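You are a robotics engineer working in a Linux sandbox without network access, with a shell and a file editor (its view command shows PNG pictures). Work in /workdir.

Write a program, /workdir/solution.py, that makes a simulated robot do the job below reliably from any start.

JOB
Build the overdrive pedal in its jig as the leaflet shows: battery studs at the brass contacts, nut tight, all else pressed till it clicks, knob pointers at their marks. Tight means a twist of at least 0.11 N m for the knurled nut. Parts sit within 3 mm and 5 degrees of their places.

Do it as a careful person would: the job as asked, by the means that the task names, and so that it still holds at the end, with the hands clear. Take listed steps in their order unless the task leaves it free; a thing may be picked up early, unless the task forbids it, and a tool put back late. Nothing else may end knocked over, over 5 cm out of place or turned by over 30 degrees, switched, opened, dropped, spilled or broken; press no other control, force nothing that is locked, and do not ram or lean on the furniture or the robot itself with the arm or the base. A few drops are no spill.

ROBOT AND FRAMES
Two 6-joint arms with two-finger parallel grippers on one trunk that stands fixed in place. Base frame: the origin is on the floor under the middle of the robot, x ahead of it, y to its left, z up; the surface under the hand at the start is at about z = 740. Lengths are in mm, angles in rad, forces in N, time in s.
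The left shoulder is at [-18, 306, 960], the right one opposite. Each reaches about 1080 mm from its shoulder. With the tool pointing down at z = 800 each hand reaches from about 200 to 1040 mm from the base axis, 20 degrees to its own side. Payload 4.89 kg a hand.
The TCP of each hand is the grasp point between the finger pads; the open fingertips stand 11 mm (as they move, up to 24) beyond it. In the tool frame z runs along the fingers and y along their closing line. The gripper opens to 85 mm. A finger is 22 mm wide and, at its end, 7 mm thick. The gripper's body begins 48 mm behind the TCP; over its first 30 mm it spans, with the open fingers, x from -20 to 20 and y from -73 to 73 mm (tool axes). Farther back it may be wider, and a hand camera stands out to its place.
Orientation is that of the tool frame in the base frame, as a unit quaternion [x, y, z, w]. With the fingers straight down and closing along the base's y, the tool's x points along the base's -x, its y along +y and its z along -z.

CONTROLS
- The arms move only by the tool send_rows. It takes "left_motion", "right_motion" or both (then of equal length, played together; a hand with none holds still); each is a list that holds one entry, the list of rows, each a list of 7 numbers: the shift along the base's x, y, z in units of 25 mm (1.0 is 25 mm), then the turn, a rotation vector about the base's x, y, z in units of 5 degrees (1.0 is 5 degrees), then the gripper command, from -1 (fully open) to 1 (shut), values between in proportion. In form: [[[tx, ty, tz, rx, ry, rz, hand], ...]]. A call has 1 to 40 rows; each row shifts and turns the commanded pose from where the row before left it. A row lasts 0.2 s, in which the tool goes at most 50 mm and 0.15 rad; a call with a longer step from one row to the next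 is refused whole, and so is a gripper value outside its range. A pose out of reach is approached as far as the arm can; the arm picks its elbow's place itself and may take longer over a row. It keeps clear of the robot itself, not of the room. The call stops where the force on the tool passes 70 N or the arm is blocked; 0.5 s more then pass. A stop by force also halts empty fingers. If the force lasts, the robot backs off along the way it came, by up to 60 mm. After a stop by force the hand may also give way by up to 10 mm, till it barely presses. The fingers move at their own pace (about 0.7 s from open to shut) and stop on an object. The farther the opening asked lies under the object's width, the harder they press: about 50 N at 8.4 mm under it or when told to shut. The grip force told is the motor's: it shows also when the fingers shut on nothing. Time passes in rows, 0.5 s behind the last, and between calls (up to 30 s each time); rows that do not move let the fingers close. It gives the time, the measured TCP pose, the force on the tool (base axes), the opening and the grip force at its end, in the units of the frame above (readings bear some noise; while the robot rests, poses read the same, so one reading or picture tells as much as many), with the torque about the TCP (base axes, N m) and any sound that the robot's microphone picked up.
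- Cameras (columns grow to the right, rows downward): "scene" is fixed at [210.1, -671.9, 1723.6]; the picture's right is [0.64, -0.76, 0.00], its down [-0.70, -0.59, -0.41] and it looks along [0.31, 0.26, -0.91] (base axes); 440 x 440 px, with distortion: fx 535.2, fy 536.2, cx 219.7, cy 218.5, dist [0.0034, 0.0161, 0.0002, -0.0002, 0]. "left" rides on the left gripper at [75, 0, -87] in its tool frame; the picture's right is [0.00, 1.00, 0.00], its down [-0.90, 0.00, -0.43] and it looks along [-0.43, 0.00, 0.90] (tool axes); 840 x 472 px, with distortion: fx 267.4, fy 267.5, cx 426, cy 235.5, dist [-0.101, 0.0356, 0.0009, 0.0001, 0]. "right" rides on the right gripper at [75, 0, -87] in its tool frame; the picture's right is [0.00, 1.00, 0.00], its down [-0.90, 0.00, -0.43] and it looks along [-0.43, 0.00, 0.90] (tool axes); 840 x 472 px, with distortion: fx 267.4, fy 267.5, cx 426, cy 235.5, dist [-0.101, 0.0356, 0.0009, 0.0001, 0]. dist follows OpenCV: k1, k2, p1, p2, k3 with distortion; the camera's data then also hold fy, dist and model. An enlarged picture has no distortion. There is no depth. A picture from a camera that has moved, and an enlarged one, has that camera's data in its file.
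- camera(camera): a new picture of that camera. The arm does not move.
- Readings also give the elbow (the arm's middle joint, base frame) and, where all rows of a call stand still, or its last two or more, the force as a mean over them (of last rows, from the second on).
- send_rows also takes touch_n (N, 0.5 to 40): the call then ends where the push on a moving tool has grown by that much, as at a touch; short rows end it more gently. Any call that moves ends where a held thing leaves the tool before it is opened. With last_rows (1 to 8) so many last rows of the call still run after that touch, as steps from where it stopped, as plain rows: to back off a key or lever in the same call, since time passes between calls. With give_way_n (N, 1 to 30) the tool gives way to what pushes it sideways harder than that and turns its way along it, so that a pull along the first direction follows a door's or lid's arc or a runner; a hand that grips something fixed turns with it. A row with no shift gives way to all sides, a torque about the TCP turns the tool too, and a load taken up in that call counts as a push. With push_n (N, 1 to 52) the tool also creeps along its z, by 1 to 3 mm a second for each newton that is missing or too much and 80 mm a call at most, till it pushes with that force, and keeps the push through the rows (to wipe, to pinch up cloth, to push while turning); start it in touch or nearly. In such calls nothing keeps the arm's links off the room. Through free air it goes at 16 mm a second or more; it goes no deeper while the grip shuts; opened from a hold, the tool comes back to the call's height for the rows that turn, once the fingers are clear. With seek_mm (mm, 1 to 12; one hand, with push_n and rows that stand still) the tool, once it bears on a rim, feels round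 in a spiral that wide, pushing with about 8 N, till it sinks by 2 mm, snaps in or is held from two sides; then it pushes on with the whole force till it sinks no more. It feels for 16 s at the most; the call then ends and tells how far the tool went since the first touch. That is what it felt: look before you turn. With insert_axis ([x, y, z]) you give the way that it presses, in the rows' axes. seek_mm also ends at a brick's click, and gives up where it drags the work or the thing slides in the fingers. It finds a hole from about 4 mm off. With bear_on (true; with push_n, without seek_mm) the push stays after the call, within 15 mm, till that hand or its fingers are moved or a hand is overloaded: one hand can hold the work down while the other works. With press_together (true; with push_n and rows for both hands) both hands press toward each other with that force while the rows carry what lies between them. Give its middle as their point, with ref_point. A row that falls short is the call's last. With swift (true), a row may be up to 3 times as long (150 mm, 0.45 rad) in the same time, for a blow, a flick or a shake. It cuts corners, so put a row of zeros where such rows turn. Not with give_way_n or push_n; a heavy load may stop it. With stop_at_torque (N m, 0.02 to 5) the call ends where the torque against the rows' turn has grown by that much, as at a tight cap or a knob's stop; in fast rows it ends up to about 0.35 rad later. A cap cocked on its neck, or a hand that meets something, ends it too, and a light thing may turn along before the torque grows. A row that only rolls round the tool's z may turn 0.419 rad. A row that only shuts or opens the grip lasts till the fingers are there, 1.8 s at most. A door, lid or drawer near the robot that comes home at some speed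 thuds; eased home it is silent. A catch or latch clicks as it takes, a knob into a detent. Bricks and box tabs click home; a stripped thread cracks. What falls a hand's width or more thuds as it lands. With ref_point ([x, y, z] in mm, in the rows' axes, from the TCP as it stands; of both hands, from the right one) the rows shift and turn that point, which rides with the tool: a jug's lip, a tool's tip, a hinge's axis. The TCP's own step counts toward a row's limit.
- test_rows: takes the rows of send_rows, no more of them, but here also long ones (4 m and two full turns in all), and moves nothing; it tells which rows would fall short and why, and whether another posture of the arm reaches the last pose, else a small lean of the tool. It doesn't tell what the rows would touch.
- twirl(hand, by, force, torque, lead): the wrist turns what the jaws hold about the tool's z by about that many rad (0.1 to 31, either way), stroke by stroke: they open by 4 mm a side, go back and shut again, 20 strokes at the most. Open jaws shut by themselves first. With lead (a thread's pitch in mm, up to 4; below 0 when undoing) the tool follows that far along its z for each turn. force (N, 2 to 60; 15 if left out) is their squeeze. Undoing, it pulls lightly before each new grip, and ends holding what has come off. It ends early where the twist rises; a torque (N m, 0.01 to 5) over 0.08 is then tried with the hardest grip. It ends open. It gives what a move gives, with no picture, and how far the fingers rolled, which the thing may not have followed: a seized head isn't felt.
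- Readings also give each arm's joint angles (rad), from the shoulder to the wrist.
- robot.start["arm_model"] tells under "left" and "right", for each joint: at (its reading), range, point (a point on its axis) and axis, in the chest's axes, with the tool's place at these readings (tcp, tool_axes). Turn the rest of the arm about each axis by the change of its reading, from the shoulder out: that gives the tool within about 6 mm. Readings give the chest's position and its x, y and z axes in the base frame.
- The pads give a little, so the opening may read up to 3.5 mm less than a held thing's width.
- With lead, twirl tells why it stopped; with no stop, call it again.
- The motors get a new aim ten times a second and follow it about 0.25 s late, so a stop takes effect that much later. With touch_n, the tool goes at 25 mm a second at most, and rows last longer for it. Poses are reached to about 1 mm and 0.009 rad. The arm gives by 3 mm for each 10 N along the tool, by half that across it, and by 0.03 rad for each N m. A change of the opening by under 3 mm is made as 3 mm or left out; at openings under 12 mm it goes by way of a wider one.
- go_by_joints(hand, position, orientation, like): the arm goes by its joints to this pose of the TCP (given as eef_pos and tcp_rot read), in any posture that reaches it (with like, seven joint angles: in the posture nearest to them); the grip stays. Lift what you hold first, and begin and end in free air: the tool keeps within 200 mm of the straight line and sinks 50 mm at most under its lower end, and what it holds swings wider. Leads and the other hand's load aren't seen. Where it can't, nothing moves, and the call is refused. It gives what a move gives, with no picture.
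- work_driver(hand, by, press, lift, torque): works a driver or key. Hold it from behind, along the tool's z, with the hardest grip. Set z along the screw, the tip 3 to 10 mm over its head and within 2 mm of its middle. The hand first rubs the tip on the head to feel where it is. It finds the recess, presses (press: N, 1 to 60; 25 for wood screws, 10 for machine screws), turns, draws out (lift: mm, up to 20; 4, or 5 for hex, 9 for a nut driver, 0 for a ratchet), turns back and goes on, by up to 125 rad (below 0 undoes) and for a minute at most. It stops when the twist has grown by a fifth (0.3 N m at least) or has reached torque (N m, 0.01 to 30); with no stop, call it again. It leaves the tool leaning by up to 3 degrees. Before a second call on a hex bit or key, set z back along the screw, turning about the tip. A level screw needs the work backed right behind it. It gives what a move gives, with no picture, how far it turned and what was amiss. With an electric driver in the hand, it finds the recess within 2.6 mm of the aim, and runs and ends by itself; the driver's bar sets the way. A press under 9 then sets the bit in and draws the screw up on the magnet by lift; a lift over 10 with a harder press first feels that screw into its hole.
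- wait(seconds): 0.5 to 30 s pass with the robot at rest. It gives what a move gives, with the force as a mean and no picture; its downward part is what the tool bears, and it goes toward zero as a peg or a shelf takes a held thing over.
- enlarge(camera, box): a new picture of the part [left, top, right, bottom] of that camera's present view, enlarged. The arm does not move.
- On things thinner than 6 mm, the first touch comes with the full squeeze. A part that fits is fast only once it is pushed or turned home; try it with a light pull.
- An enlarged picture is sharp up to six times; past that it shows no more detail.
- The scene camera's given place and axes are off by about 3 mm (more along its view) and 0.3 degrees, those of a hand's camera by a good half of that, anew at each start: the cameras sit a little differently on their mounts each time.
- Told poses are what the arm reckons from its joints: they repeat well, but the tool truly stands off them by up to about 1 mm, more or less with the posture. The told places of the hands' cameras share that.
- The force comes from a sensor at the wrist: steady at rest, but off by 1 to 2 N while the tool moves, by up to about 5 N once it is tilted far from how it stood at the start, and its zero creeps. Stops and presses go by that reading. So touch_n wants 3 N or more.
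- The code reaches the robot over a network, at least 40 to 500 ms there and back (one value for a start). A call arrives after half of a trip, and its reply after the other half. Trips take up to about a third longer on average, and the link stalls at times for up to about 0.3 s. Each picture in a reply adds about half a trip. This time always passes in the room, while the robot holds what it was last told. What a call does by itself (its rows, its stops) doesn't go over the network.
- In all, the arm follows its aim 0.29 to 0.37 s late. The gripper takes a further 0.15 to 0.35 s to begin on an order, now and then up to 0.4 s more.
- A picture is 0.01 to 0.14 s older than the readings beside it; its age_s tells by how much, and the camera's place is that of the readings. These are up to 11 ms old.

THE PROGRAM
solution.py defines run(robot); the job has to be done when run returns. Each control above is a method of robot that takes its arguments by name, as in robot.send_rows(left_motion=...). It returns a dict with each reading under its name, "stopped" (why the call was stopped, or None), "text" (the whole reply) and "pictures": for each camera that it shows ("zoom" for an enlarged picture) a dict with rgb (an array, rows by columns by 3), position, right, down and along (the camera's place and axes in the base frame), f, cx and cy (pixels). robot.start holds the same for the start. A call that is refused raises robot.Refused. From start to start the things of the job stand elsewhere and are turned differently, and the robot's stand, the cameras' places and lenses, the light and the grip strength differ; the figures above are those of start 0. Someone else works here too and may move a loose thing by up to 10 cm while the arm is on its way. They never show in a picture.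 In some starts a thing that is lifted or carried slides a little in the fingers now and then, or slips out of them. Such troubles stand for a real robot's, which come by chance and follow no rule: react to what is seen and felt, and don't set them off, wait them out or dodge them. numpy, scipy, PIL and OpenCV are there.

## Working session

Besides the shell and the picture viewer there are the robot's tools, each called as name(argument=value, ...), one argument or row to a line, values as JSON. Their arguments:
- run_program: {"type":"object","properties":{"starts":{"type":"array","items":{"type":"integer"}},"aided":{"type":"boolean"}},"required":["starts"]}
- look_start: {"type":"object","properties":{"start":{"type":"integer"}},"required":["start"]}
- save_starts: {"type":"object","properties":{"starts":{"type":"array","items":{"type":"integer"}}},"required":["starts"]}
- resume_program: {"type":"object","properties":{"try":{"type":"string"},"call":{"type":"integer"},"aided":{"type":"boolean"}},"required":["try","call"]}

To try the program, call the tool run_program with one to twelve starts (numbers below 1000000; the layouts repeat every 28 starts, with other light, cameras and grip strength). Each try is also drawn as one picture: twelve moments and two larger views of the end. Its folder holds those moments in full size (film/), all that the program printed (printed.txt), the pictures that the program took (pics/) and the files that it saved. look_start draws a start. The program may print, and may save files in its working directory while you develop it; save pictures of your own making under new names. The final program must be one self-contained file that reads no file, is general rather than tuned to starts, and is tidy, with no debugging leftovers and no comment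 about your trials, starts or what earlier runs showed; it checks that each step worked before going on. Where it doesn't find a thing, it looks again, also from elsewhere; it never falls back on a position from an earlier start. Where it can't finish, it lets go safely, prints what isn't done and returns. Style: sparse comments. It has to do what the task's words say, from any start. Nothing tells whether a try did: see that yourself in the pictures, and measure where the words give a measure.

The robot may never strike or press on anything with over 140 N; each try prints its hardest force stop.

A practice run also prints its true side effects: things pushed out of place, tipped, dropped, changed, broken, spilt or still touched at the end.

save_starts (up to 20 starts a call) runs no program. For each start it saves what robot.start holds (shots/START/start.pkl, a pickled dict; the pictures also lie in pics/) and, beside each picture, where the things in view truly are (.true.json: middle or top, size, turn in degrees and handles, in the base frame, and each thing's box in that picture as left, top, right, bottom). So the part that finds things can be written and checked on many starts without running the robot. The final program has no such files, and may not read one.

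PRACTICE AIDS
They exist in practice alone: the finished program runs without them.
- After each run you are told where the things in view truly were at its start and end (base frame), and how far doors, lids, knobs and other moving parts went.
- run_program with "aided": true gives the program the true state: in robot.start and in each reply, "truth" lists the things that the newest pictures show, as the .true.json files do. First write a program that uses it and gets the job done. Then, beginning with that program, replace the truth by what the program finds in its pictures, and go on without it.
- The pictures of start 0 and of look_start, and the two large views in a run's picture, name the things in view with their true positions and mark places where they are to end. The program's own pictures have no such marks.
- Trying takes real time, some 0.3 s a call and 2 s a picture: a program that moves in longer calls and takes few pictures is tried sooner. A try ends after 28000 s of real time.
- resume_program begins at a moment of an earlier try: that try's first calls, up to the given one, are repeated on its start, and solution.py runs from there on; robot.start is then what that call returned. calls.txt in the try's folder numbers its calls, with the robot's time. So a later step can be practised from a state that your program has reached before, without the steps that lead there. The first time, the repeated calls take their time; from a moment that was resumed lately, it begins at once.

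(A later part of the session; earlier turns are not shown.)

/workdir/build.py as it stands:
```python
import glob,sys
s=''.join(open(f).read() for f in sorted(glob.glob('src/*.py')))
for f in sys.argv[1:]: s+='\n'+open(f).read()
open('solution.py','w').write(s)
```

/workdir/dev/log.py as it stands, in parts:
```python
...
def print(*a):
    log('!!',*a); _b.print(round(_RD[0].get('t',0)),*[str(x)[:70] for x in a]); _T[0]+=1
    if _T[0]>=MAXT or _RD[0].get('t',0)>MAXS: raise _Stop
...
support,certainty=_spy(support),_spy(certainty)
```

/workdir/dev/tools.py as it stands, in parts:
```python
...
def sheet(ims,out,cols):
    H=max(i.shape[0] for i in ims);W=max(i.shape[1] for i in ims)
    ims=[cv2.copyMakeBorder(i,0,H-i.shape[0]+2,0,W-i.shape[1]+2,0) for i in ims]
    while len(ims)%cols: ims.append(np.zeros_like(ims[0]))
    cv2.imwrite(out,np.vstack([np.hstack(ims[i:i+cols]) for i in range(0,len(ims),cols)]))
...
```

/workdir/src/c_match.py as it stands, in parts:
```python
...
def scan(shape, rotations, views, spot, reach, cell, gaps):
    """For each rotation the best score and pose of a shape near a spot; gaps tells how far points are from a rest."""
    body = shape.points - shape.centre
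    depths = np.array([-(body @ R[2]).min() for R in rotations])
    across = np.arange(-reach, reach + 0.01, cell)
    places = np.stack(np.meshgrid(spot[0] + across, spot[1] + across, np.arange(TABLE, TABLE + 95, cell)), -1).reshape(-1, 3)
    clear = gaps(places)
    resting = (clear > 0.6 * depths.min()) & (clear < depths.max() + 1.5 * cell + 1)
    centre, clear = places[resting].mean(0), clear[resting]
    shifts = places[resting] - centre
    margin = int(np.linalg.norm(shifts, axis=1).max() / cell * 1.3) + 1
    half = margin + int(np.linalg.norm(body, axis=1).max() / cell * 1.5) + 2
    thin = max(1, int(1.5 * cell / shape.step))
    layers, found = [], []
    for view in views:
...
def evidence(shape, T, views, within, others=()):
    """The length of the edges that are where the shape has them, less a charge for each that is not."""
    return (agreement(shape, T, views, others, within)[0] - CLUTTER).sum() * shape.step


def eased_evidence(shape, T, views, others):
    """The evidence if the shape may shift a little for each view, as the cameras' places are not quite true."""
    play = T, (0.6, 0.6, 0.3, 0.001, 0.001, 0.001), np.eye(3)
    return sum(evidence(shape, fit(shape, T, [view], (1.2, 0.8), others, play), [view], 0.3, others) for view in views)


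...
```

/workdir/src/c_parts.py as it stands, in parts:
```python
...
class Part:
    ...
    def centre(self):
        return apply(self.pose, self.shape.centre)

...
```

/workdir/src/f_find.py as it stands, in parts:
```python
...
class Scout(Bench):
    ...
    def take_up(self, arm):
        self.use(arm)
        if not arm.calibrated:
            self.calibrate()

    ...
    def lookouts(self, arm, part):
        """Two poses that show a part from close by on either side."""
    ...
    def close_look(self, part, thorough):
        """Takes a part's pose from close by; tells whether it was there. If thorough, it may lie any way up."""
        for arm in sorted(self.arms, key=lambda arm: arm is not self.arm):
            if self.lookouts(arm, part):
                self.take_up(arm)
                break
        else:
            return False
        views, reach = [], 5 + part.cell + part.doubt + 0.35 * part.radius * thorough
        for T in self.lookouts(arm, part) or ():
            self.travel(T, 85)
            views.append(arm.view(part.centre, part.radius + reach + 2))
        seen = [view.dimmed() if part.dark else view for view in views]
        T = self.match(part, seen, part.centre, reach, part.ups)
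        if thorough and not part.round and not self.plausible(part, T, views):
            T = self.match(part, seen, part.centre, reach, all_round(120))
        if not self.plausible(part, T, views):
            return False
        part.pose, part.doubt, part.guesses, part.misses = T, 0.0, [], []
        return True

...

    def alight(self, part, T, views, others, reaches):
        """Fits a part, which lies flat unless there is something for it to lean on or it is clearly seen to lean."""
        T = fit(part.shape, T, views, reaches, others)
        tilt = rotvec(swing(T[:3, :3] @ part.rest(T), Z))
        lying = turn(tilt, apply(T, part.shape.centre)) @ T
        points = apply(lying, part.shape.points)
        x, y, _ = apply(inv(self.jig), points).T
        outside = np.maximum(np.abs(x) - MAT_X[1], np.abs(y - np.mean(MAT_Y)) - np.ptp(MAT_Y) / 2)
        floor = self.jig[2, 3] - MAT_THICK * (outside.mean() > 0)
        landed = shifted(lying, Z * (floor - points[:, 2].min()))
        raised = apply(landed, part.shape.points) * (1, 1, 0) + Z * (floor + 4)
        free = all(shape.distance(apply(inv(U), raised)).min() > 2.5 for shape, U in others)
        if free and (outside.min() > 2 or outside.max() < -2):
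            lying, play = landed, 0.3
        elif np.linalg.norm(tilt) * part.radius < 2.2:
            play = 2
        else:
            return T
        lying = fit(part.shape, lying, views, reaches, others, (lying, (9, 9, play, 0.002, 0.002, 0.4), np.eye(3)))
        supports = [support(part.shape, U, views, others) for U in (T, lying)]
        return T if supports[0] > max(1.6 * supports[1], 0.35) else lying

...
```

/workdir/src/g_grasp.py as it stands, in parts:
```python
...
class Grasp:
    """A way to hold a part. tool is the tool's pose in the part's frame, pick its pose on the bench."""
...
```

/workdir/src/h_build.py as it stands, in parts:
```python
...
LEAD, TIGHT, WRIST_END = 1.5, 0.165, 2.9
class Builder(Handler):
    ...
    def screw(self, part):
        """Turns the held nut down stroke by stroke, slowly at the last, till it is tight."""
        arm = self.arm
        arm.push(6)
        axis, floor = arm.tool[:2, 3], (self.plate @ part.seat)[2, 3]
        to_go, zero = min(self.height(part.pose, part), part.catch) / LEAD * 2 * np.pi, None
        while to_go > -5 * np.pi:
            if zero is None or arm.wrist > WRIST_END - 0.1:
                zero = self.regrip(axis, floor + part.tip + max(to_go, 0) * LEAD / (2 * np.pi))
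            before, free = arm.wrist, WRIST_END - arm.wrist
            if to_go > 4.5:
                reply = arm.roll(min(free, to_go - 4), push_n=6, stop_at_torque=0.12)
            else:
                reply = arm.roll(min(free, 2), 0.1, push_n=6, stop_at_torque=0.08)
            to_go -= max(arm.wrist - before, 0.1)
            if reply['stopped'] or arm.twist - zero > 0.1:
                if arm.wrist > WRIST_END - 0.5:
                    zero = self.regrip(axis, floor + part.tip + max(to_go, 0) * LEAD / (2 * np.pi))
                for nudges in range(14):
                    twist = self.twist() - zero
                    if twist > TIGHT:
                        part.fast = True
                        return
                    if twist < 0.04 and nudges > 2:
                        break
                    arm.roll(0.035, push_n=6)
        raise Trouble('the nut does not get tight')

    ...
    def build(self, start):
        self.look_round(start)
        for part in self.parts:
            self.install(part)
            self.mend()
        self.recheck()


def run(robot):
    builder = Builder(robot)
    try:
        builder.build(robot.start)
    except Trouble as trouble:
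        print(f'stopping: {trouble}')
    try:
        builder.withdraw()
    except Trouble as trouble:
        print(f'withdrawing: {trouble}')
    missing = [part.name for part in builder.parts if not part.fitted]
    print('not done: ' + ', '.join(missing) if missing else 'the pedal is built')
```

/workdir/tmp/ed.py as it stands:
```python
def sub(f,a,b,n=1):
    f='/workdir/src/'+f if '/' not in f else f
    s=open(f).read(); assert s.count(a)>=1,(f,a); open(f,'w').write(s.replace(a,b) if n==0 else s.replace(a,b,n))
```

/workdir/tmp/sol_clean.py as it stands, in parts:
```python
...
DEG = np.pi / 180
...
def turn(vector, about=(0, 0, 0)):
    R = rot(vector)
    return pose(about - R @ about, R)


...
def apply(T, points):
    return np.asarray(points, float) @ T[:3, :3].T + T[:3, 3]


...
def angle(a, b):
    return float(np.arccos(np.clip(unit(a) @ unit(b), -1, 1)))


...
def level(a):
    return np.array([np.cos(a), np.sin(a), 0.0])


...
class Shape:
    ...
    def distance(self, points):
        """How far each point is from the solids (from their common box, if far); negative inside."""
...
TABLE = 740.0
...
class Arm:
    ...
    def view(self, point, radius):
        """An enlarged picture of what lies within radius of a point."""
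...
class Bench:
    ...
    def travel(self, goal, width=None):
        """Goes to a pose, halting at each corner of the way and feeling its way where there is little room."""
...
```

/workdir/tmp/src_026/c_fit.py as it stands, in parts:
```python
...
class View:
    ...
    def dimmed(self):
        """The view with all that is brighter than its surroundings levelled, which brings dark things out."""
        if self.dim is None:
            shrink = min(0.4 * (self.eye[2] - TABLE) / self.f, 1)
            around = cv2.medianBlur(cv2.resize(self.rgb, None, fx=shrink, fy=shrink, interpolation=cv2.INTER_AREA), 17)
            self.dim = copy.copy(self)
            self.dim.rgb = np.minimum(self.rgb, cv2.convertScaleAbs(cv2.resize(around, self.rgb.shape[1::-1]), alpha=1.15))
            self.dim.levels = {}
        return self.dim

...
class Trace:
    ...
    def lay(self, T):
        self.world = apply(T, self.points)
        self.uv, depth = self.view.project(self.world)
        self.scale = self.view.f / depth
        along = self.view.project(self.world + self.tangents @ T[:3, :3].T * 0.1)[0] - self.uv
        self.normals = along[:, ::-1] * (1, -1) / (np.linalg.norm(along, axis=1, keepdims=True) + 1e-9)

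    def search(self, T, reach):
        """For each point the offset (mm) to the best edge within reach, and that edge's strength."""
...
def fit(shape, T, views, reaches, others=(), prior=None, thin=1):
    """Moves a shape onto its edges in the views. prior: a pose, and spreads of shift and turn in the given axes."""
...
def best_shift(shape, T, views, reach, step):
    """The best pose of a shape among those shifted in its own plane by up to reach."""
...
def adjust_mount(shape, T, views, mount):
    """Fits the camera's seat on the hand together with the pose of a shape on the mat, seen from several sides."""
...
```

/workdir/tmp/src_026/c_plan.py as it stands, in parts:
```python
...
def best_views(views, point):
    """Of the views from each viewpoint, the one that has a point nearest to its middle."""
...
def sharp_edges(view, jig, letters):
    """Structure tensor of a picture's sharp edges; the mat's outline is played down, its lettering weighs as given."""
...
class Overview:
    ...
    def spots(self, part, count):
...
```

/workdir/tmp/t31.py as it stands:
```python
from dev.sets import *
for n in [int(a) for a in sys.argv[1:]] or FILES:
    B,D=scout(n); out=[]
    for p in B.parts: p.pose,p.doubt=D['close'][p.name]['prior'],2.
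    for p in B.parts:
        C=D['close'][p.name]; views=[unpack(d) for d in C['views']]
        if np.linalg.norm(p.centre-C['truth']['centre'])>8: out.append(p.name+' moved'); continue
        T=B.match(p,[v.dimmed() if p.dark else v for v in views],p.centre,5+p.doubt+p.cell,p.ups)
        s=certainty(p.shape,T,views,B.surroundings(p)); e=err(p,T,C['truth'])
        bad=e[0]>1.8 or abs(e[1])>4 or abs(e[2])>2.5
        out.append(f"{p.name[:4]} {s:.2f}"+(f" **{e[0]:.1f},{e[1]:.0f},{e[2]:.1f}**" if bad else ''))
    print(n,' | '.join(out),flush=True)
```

View /workdir/tmp/m.png

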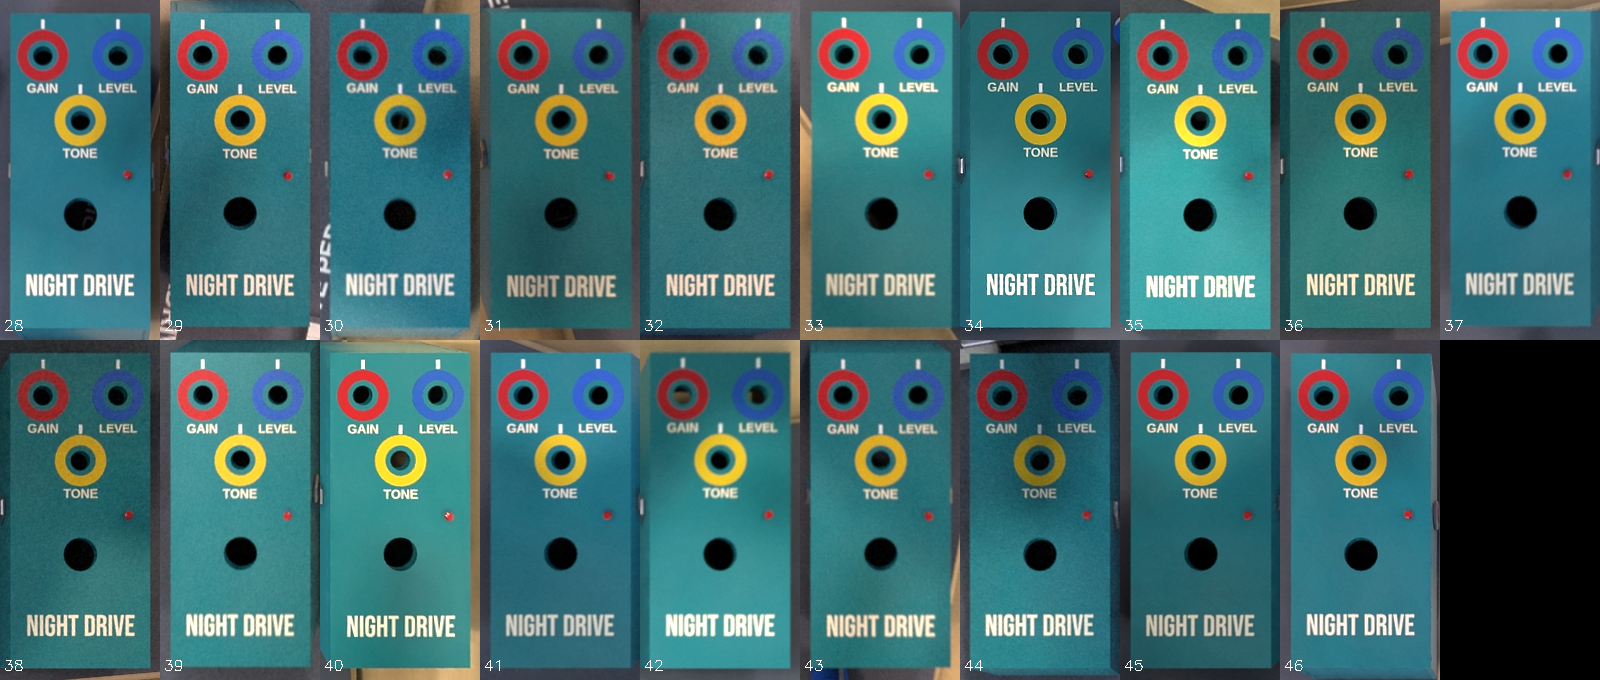

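```bash
cd /workdir && python3 -m pyflakes solution.py 2>&1 | head; awk 'length>120 {print FILENAME": "FNR": "length}' src/*.py | wc -l;  awk 'length>120 {print FILENAME":"FNR": "$0}' src/*.py; head -20 runs/030_start199/calls.txt | cut -c1-250; python3 - <<'EOF'
import ast,re
s=open('solution.py').read(); t=ast.parse(s)
names=[n.name for n in ast.walk(t) if isinstance(n,(ast.FunctionDef,ast.ClassDef))]
names+=[x.id for n in t.body if isinstance(n,ast.Assign) for tg in n.targets for x in ast.walk(tg) if isinstance(x,ast.Name)]
print('once:',[n for n in names if len(re.findall(r'\b'+n+r'\b',s))<2])
attrs={n.attr for n in ast.walk(t) if isinstance(n,ast.Attribute) and isinstance(n.ctx,ast.Store)}
loads={n.attr for n in ast.walk(t) if isinstance(n,ast.Attribute) and isinstance(n.ctx,ast.Load)}
print('never read:',attrs-loads)
for f in ast.walk(t):
    if isinstance(f,ast.FunctionDef):
        st={n.id for n in ast.walk(f) if isinstance(n,ast.Name) and isinstance(n.ctx,ast.Store)}|{a.arg for a in f.args.args}
        ld={n.id for n in ast.walk(f) if isinstance(n,ast.Name) and isinstance(n.ctx,ast.Load)}
        u=st-ld-{'_','self'}
        if u: print(f.name,u)
EOF
```

```text
python3.13: No module named pyflakes
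20
src/c_fit.py:51:             self.dim.rgb = np.minimum(self.rgb, cv2.convertScaleAbs(cv2.resize(around, self.rgb.shape[1::-1]), alpha=1.15))
src/c_fit.py:180:         return sum(strength @ np.exp(-2 * (offset / step) ** 2) for offset, strength in (t.search(U, 1.5 * step) for t in traces))
src/c_match.py:27:     places = np.stack(np.meshgrid(spot[0] + across, spot[1] + across, np.arange(TABLE, TABLE + 95, cell)), -1).reshape(-1, 3)
src/c_match.py:42:         score = np.where((clear > depth + 1.5 * cell + 1) | (centre[2] + shifts[:, 2] < TABLE + depth - cell), -np.inf, 0)
src/c_parts.py:17:     def __init__(self, name, shape, seat, colour, ups, twins, pinches, tip, lead_in, catch, shove, press=None, body=None):
src/c_plan.py:42:             score = cv2.filter2D(contrast, -1, np.float32(kernel / np.abs(kernel).sum()), borderType=cv2.BORDER_CONSTANT)
src/c_plan.py:116:             tensors = [sheet.lay(view, sharp_edges(v, jig, letters)) for v, letters in ((view, 0.08), (view.dimmed(), 0.6))]
src/f_find.py:55:             self.plate, arm.mount = adjust_mount(shape, best_shift(shape, self.plate, views, 10, 2.5), views, arm.told_mount)
src/f_find.py:112:             spots = [(score, spot) for score, spot in overview.spots(part, 6) if score > 0.015 and best_views(views, spot)
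src/f_find.py:232:         poses = [self.alight(part, T, views, others, (2.2, 1.4, 0.9)) for T in twins[0][:4] + twins[1][:2] + twins[2][:2]]
src/f_find.py:234:         scores = [s * (1 if abs(self.gaps(apply(T, part.shape.points), part).min()) < 5 else 0.3) for s, T in zip(scores, poses)]
src/g_grasp.py:46:         """The best grasp from above that also has room at the seat (or only at a given pose on the plate), with that seat."""
src/g_grasp.py:57:                 grasp = Grasp(arm, closing, -Z, middle * (1, 1, 0) + side * along + Z * (part.tip + higher), width, part.pose)
src/g_grasp.py:103:         ring = np.array([level(a * 30 * DEG) * r * (part.radius + 18) + Z * 6 for a in range(12) for r in (0.3, 0.65, 1)])
src/g_grasp.py:126:         own = part.shape.distance(points[:, np.abs(corners[:, 1]) > width / 2].reshape(-1, 3)).reshape(len(tips), -1).min(1)
src/g_grasp.py:131:                 gaps = np.minimum(self.gaps(apply(where, points.reshape(-1, 3)), part).reshape(len(tips), -1).min(1), own)
src/h_build.py:108:         slid = max((fit(shape, T, views, (4, 2.5, 1.5, 0.8), prior=(T, (4, 0.4, 3, 0.002, 0.2, spin), axes)) for T in starts),
src/h_build.py:316:         """Grips a part on its seat with room for the first of the given clockwise turns that has any; gives that turn."""
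src/h_build.py:332:             T = max((T @ turn(Z * a * DEG) for a in range(0, 360, 6)), key=lambda U: evidence(part.shape, U, views, 0.5, others))
src/h_build.py:377:         return (np.hypot(*off[:2, 3]) < 2.5 and off[2, 3] < part.catch + 2.5 and max(angle(off[:3, 2], Z), turned) < 6 * DEG
1 5.9 s send_rows
2 8.3 s send_rows
3 8.6 s enlarge
4 9.2 s enlarge
5 9.7 s enlarge
6 10.2 s enlarge
7 10.8 s enlarge
8 11.2 s enlarge
9 11.7 s camera
10 15.2 s send_rows
11 15.5 s enlarge
12 16.1 s enlarge
13 16.6 s enlarge
14 17.1 s enlarge
15 17.7 s enlarge
16 18.2 s enlarge
17 18.8 s camera
18 22.4 s send_rows
19 22.7 s enlarge
20 25.9 s send_rows
once: ['run']
never read: set()
blank {'free'}
```

```bash
cd /workdir && cp -r src tmp/src_030 && cd tmp && cat > e_b.py <<'EOF'
from ed import sub
sub('c_fit.py', """            self.dim = copy.copy(self)
            self.dim.rgb = np.minimum(self.rgb, cv2.convertScaleAbs(cv2.resize(around, self.rgb.shape[1::-1]), alpha=1.15))
            self.dim.levels = {}
""", """            ceiling = cv2.convertScaleAbs(cv2.resize(around, self.rgb.shape[1::-1]), alpha=1.15)
            self.dim = copy.copy(self)
            self.dim.rgb, self.dim.levels = np.minimum(self.rgb, ceiling), {}
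""")
sub('c_fit.py', """        return sum(strength @ np.exp(-2 * (offset / step) ** 2) for offset, strength in (t.search(U, 1.5 * step) for t in traces))
""", """        found = (trace.search(U, 1.5 * step) for trace in traces)
        return sum(strength @ np.exp(-2 * (offset / step) ** 2) for offset, strength in found)
""")
sub('c_match.py', """    across = np.arange(-reach, reach + 0.01, cell)
    places = np.stack(np.meshgrid(spot[0] + across, spot[1] + across, np.arange(TABLE, TABLE + 95, cell)), -1).reshape(-1, 3)
""", """    across, heights = np.arange(-reach, reach + 0.01, cell), np.arange(TABLE, TABLE + 95, cell)
    places = np.stack(np.meshgrid(spot[0] + across, spot[1] + across, heights), -1).reshape(-1, 3)
""")
sub('c_match.py', """        score = np.where((clear > depth + 1.5 * cell + 1) | (centre[2] + shifts[:, 2] < TABLE + depth - cell), -np.inf, 0)
""", """        floating, sunk = clear > depth + 1.5 * cell + 1, centre[2] + shifts[:, 2] < TABLE + depth - cell
        score = np.where(floating | sunk, -np.inf, 0)
""")
sub('c_parts.py', """pinches, tip, lead_in, catch, shove, press=None, body=None):""", """pinches,
                 tip, lead_in, catch, shove, press=None, body=None):""")
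sub('c_plan.py', """            score = cv2.filter2D(contrast, -1, np.float32(kernel / np.abs(kernel).sum()), borderType=cv2.BORDER_CONSTANT)
""", """            kernel = np.float32(kernel / np.abs(kernel).sum())
            score = cv2.filter2D(contrast, -1, kernel, borderType=cv2.BORDER_CONSTANT)
""")
sub('c_plan.py', """            tensors = [sheet.lay(view, sharp_edges(v, jig, letters)) for v, letters in ((view, 0.08), (view.dimmed(), 0.6))]
""", """            tensors = [sheet.lay(view, sharp_edges(v, jig, letters))
                       for v, letters in ((view, 0.08), (view.dimmed(), 0.6))]
""")
sub('f_find.py', """            self.plate, arm.mount = adjust_mount(shape, best_shift(shape, self.plate, views, 10, 2.5), views, arm.told_mount)
""", """            rough = best_shift(shape, self.plate, views, 10, 2.5)
            self.plate, arm.mount = adjust_mount(shape, rough, views, arm.told_mount)
""")
sub('f_find.py', """            spots = [(score, spot) for score, spot in overview.spots(part, 6) if score > 0.015 and best_views(views, spot)
""", """            spots = [(score, spot) for score, spot in overview.spots(part, 6)
                     if score > 0.015 and best_views(views, spot)
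""")
sub('f_find.py', """        poses = [self.alight(part, T, views, others, (2.2, 1.4, 0.9)) for T in twins[0][:4] + twins[1][:2] + twins[2][:2]]
        scores = [eased_evidence(part.shape, T, views, others) for T in poses]
        scores = [s * (1 if abs(self.gaps(apply(T, part.shape.points), part).min()) < 5 else 0.3) for s, T in zip(scores, poses)]
        return poses[np.argmax(scores)]
""", """        poses = [self.alight(part, T, views, others) for T in twins[0][:4] + twins[1][:2] + twins[2][:2]]

        def score(T):
            resting = abs(self.gaps(apply(T, part.shape.points), part).min()) < 5
            return eased_evidence(part.shape, T, views, others) * (1 if resting else 0.3)
        return max(poses, key=score)
""")
sub('f_find.py', """    def alight(self, part, T, views, others, reaches):
        \"\"\"Fits a part, which lies flat unless there is something for it to lean on or it is clearly seen to lean.\"\"\"
""", """    def alight(self, part, T, views, others):
        \"\"\"Fits a part, which lies flat unless there is something for it to lean on or it is clearly seen to lean.\"\"\"
        reaches = 2.2, 1.4, 0.9
""")
sub('f_find.py', """        views, reach = [], 5 + part.cell + part.doubt + 0.35 * part.radius * thorough
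        for T in self.lookouts(arm, part) or ():
            self.travel(T, 85)
            views.append(arm.view(part.centre, part.radius + reach + 2))
""", """        views, reach = [], 5 + part.cell + part.doubt + 0.35 * part.radius * thorough
        for T in self.lookouts(arm, part) or poses:
            self.travel(T, 85)
            views.append(arm.view(part.centre, part.radius + reach + 2))
""")
sub('f_find.py', """            if self.lookouts(arm, part):
                self.take_up(arm)
""", """            if poses := self.lookouts(arm, part):
                self.take_up(arm)
""")
sub('g_grasp.py', '''"""The best grasp from above that also has room at the seat (or only at a given pose on the plate), with that seat."""''',
 '''"""The best grasp from above that also has room at a seat (only: a given pose on the plate), with that seat."""''')
sub('g_grasp.py', """                grasp = Grasp(arm, closing, -Z, middle * (1, 1, 0) + side * along + Z * (part.tip + higher), width, part.pose)
""", """                tip = middle * (1, 1, 0) + side * along + Z * (part.tip + higher)
                grasp = Grasp(arm, closing, -Z, tip, width, part.pose)
""")
sub('g_grasp.py', """        ring = np.array([level(a * 30 * DEG) * r * (part.radius + 18) + Z * 6 for a in range(12) for r in (0.3, 0.65, 1)])
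""", """        ring = np.array([level(a * 30 * DEG) * r for a in range(12) for r in (0.3, 0.65, 1)])
        ring = ring * (part.radius + 18) + Z * 6
""")
sub('g_grasp.py', """        own = part.shape.distance(points[:, np.abs(corners[:, 1]) > width / 2].reshape(-1, 3)).reshape(len(tips), -1).min(1)
""", """        outer = points[:, np.abs(corners[:, 1]) > width / 2].reshape(-1, 3)
        own = part.shape.distance(outer).reshape(len(tips), -1).min(1)
""")
sub('g_grasp.py', """                gaps = np.minimum(self.gaps(apply(where, points.reshape(-1, 3)), part).reshape(len(tips), -1).min(1), own)
""", """                gaps = self.gaps(apply(where, points.reshape(-1, 3)), part).reshape(len(tips), -1).min(1)
                gaps = np.minimum(gaps, own)
""")
sub('h_build.py', """        slid = max((fit(shape, T, views, (4, 2.5, 1.5, 0.8), prior=(T, (4, 0.4, 3, 0.002, 0.2, spin), axes)) for T in starts),
                   key=lambda T: support(shape, T, views))
""", """        play = 4, 0.4, 3, 0.002, 0.2, spin
        slid = max((fit(shape, T, views, (4, 2.5, 1.5, 0.8), prior=(T, play, axes)) for T in starts),
                   key=lambda T: support(shape, T, views))
""")
sub('h_build.py', '''"""Grips a part on its seat with room for the first of the given clockwise turns that has any; gives that turn."""''',
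 '''"""Grips a part on its seat for the first of the given clockwise turns that there is room for; gives that."""''')
sub('h_build.py', """            T = max((T @ turn(Z * a * DEG) for a in range(0, 360, 6)), key=lambda U: evidence(part.shape, U, views, 0.5, others))
""", """            T = max((T @ turn(Z * a * DEG) for a in range(0, 360, 6)),
                    key=lambda U: evidence(part.shape, U, views, 0.5, others))
""")
sub('h_build.py', """        return (np.hypot(*off[:2, 3]) < 2.5 and off[2, 3] < part.catch + 2.5 and max(angle(off[:3, 2], Z), turned) < 6 * DEG
                and (part.tries < 2 or threaded))
""", """        return (np.hypot(*off[:2, 3]) < 2.5 and off[2, 3] < part.catch + 2.5
                and max(angle(off[:3, 2], Z), turned) < 6 * DEG and (part.tries < 2 or threaded))
""")
sub('h_build.py', """                    if twist > TIGHT:
                        part.fast = True
""", """                    if twist > TIGHT:
                        print(f'nut: tightened with {twist:.2f} N m')
                        part.fast = True
""")
sub('h_build.py', """        builder.build(robot.start)
    except Trouble as trouble:
        print(f'stopping: {trouble}')
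""", """        builder.build(robot.start)
    except Exception as trouble:
        print(f'stopping: {trouble!r}')
""")
EOF
python3 e_b.py; cd ..; awk 'length>120 {print FILENAME":"FNR": "$0}' src/*.py; export OMP_NUM_THREADS=1; python3 build.py; timeout 200 ./py tmp/t31.py 28 32 39 40; timeout 100 ./py tmp/t30.py 28 40;  python3 build.py dev/log.py && ./py dev/flow.py 1 4 8 2>&1 | tail -12
```

```text
28 boar 0.47 | chip 0.61 | batt 0.58 | cove 0.73 | nut 0.77 | cap 0.69 | red  0.65 | blue 0.55 | yell 0.68
32 boar 0.42 | chip 0.62 | batt 0.48 | cove 0.56 | nut 0.63 | cap 0.60 | red  0.53 | blue 0.64 | yell 0.64
39 boar 0.48 | chip 0.53 | batt 0.49 **2.1,0,0.3** | cove 0.65 | nut 0.70 | cap 0.54 | red  0.62 | blue 0.54 | yell 0.64
40 boar 0.57 | chip 0.78 | batt 0.64 **2.1,0,0.1** | cove 0.74 | nut 0.71 | cap 0.68 | red  0.73 | blue 0.67 | yell 0.72
28 cpu 15 9 worst 1.9 {'battery': [1.0, 180.0, -1.0]}
40 cpu 20 9 worst 2.3 {}
301 nut: tightened with 0.18 N m
529 the pedal is built
layout 1 cpu 21
346 nut: tightened with 0.18 N m
720 the pedal is built
layout 4 cpu 39
287 nut: tightened with 0.18 N m
567 the pedal is built
layout 8 cpu 27
```

```bash
cd /workdir && python3 build.py && python3 -c "import ast;ast.parse(open('solution.py').read())" && grep -n "open(\|import \|print(" solution.py && wc -l solution.py && cp -r src tmp/src_031 && cp solution.py tmp/solution_031.py
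```

```text
2:import copy
3:import itertools
4:import re
6:import cv2
7:import numpy as np
8:from scipy import ndimage
9:from scipy.spatial.transform import Rotation
1247:                print(f'looking for the jig: {trouble}')
1920:                        print(f'nut: tightened with {twist:.2f} N m')
2026:                print(f'{part.name}: {trouble}')
2032:                    print(f'{part.name}: {further}')
2043:            print('a pop was heard, but no fitted part clicked again')
2071:        print(f'stopping: {trouble!r}')
2075:        print(f'withdrawing: {trouble}')
2077:    print('not done: ' + ', '.join(missing) if missing else 'the pedal is built')
2077 solution.py
```

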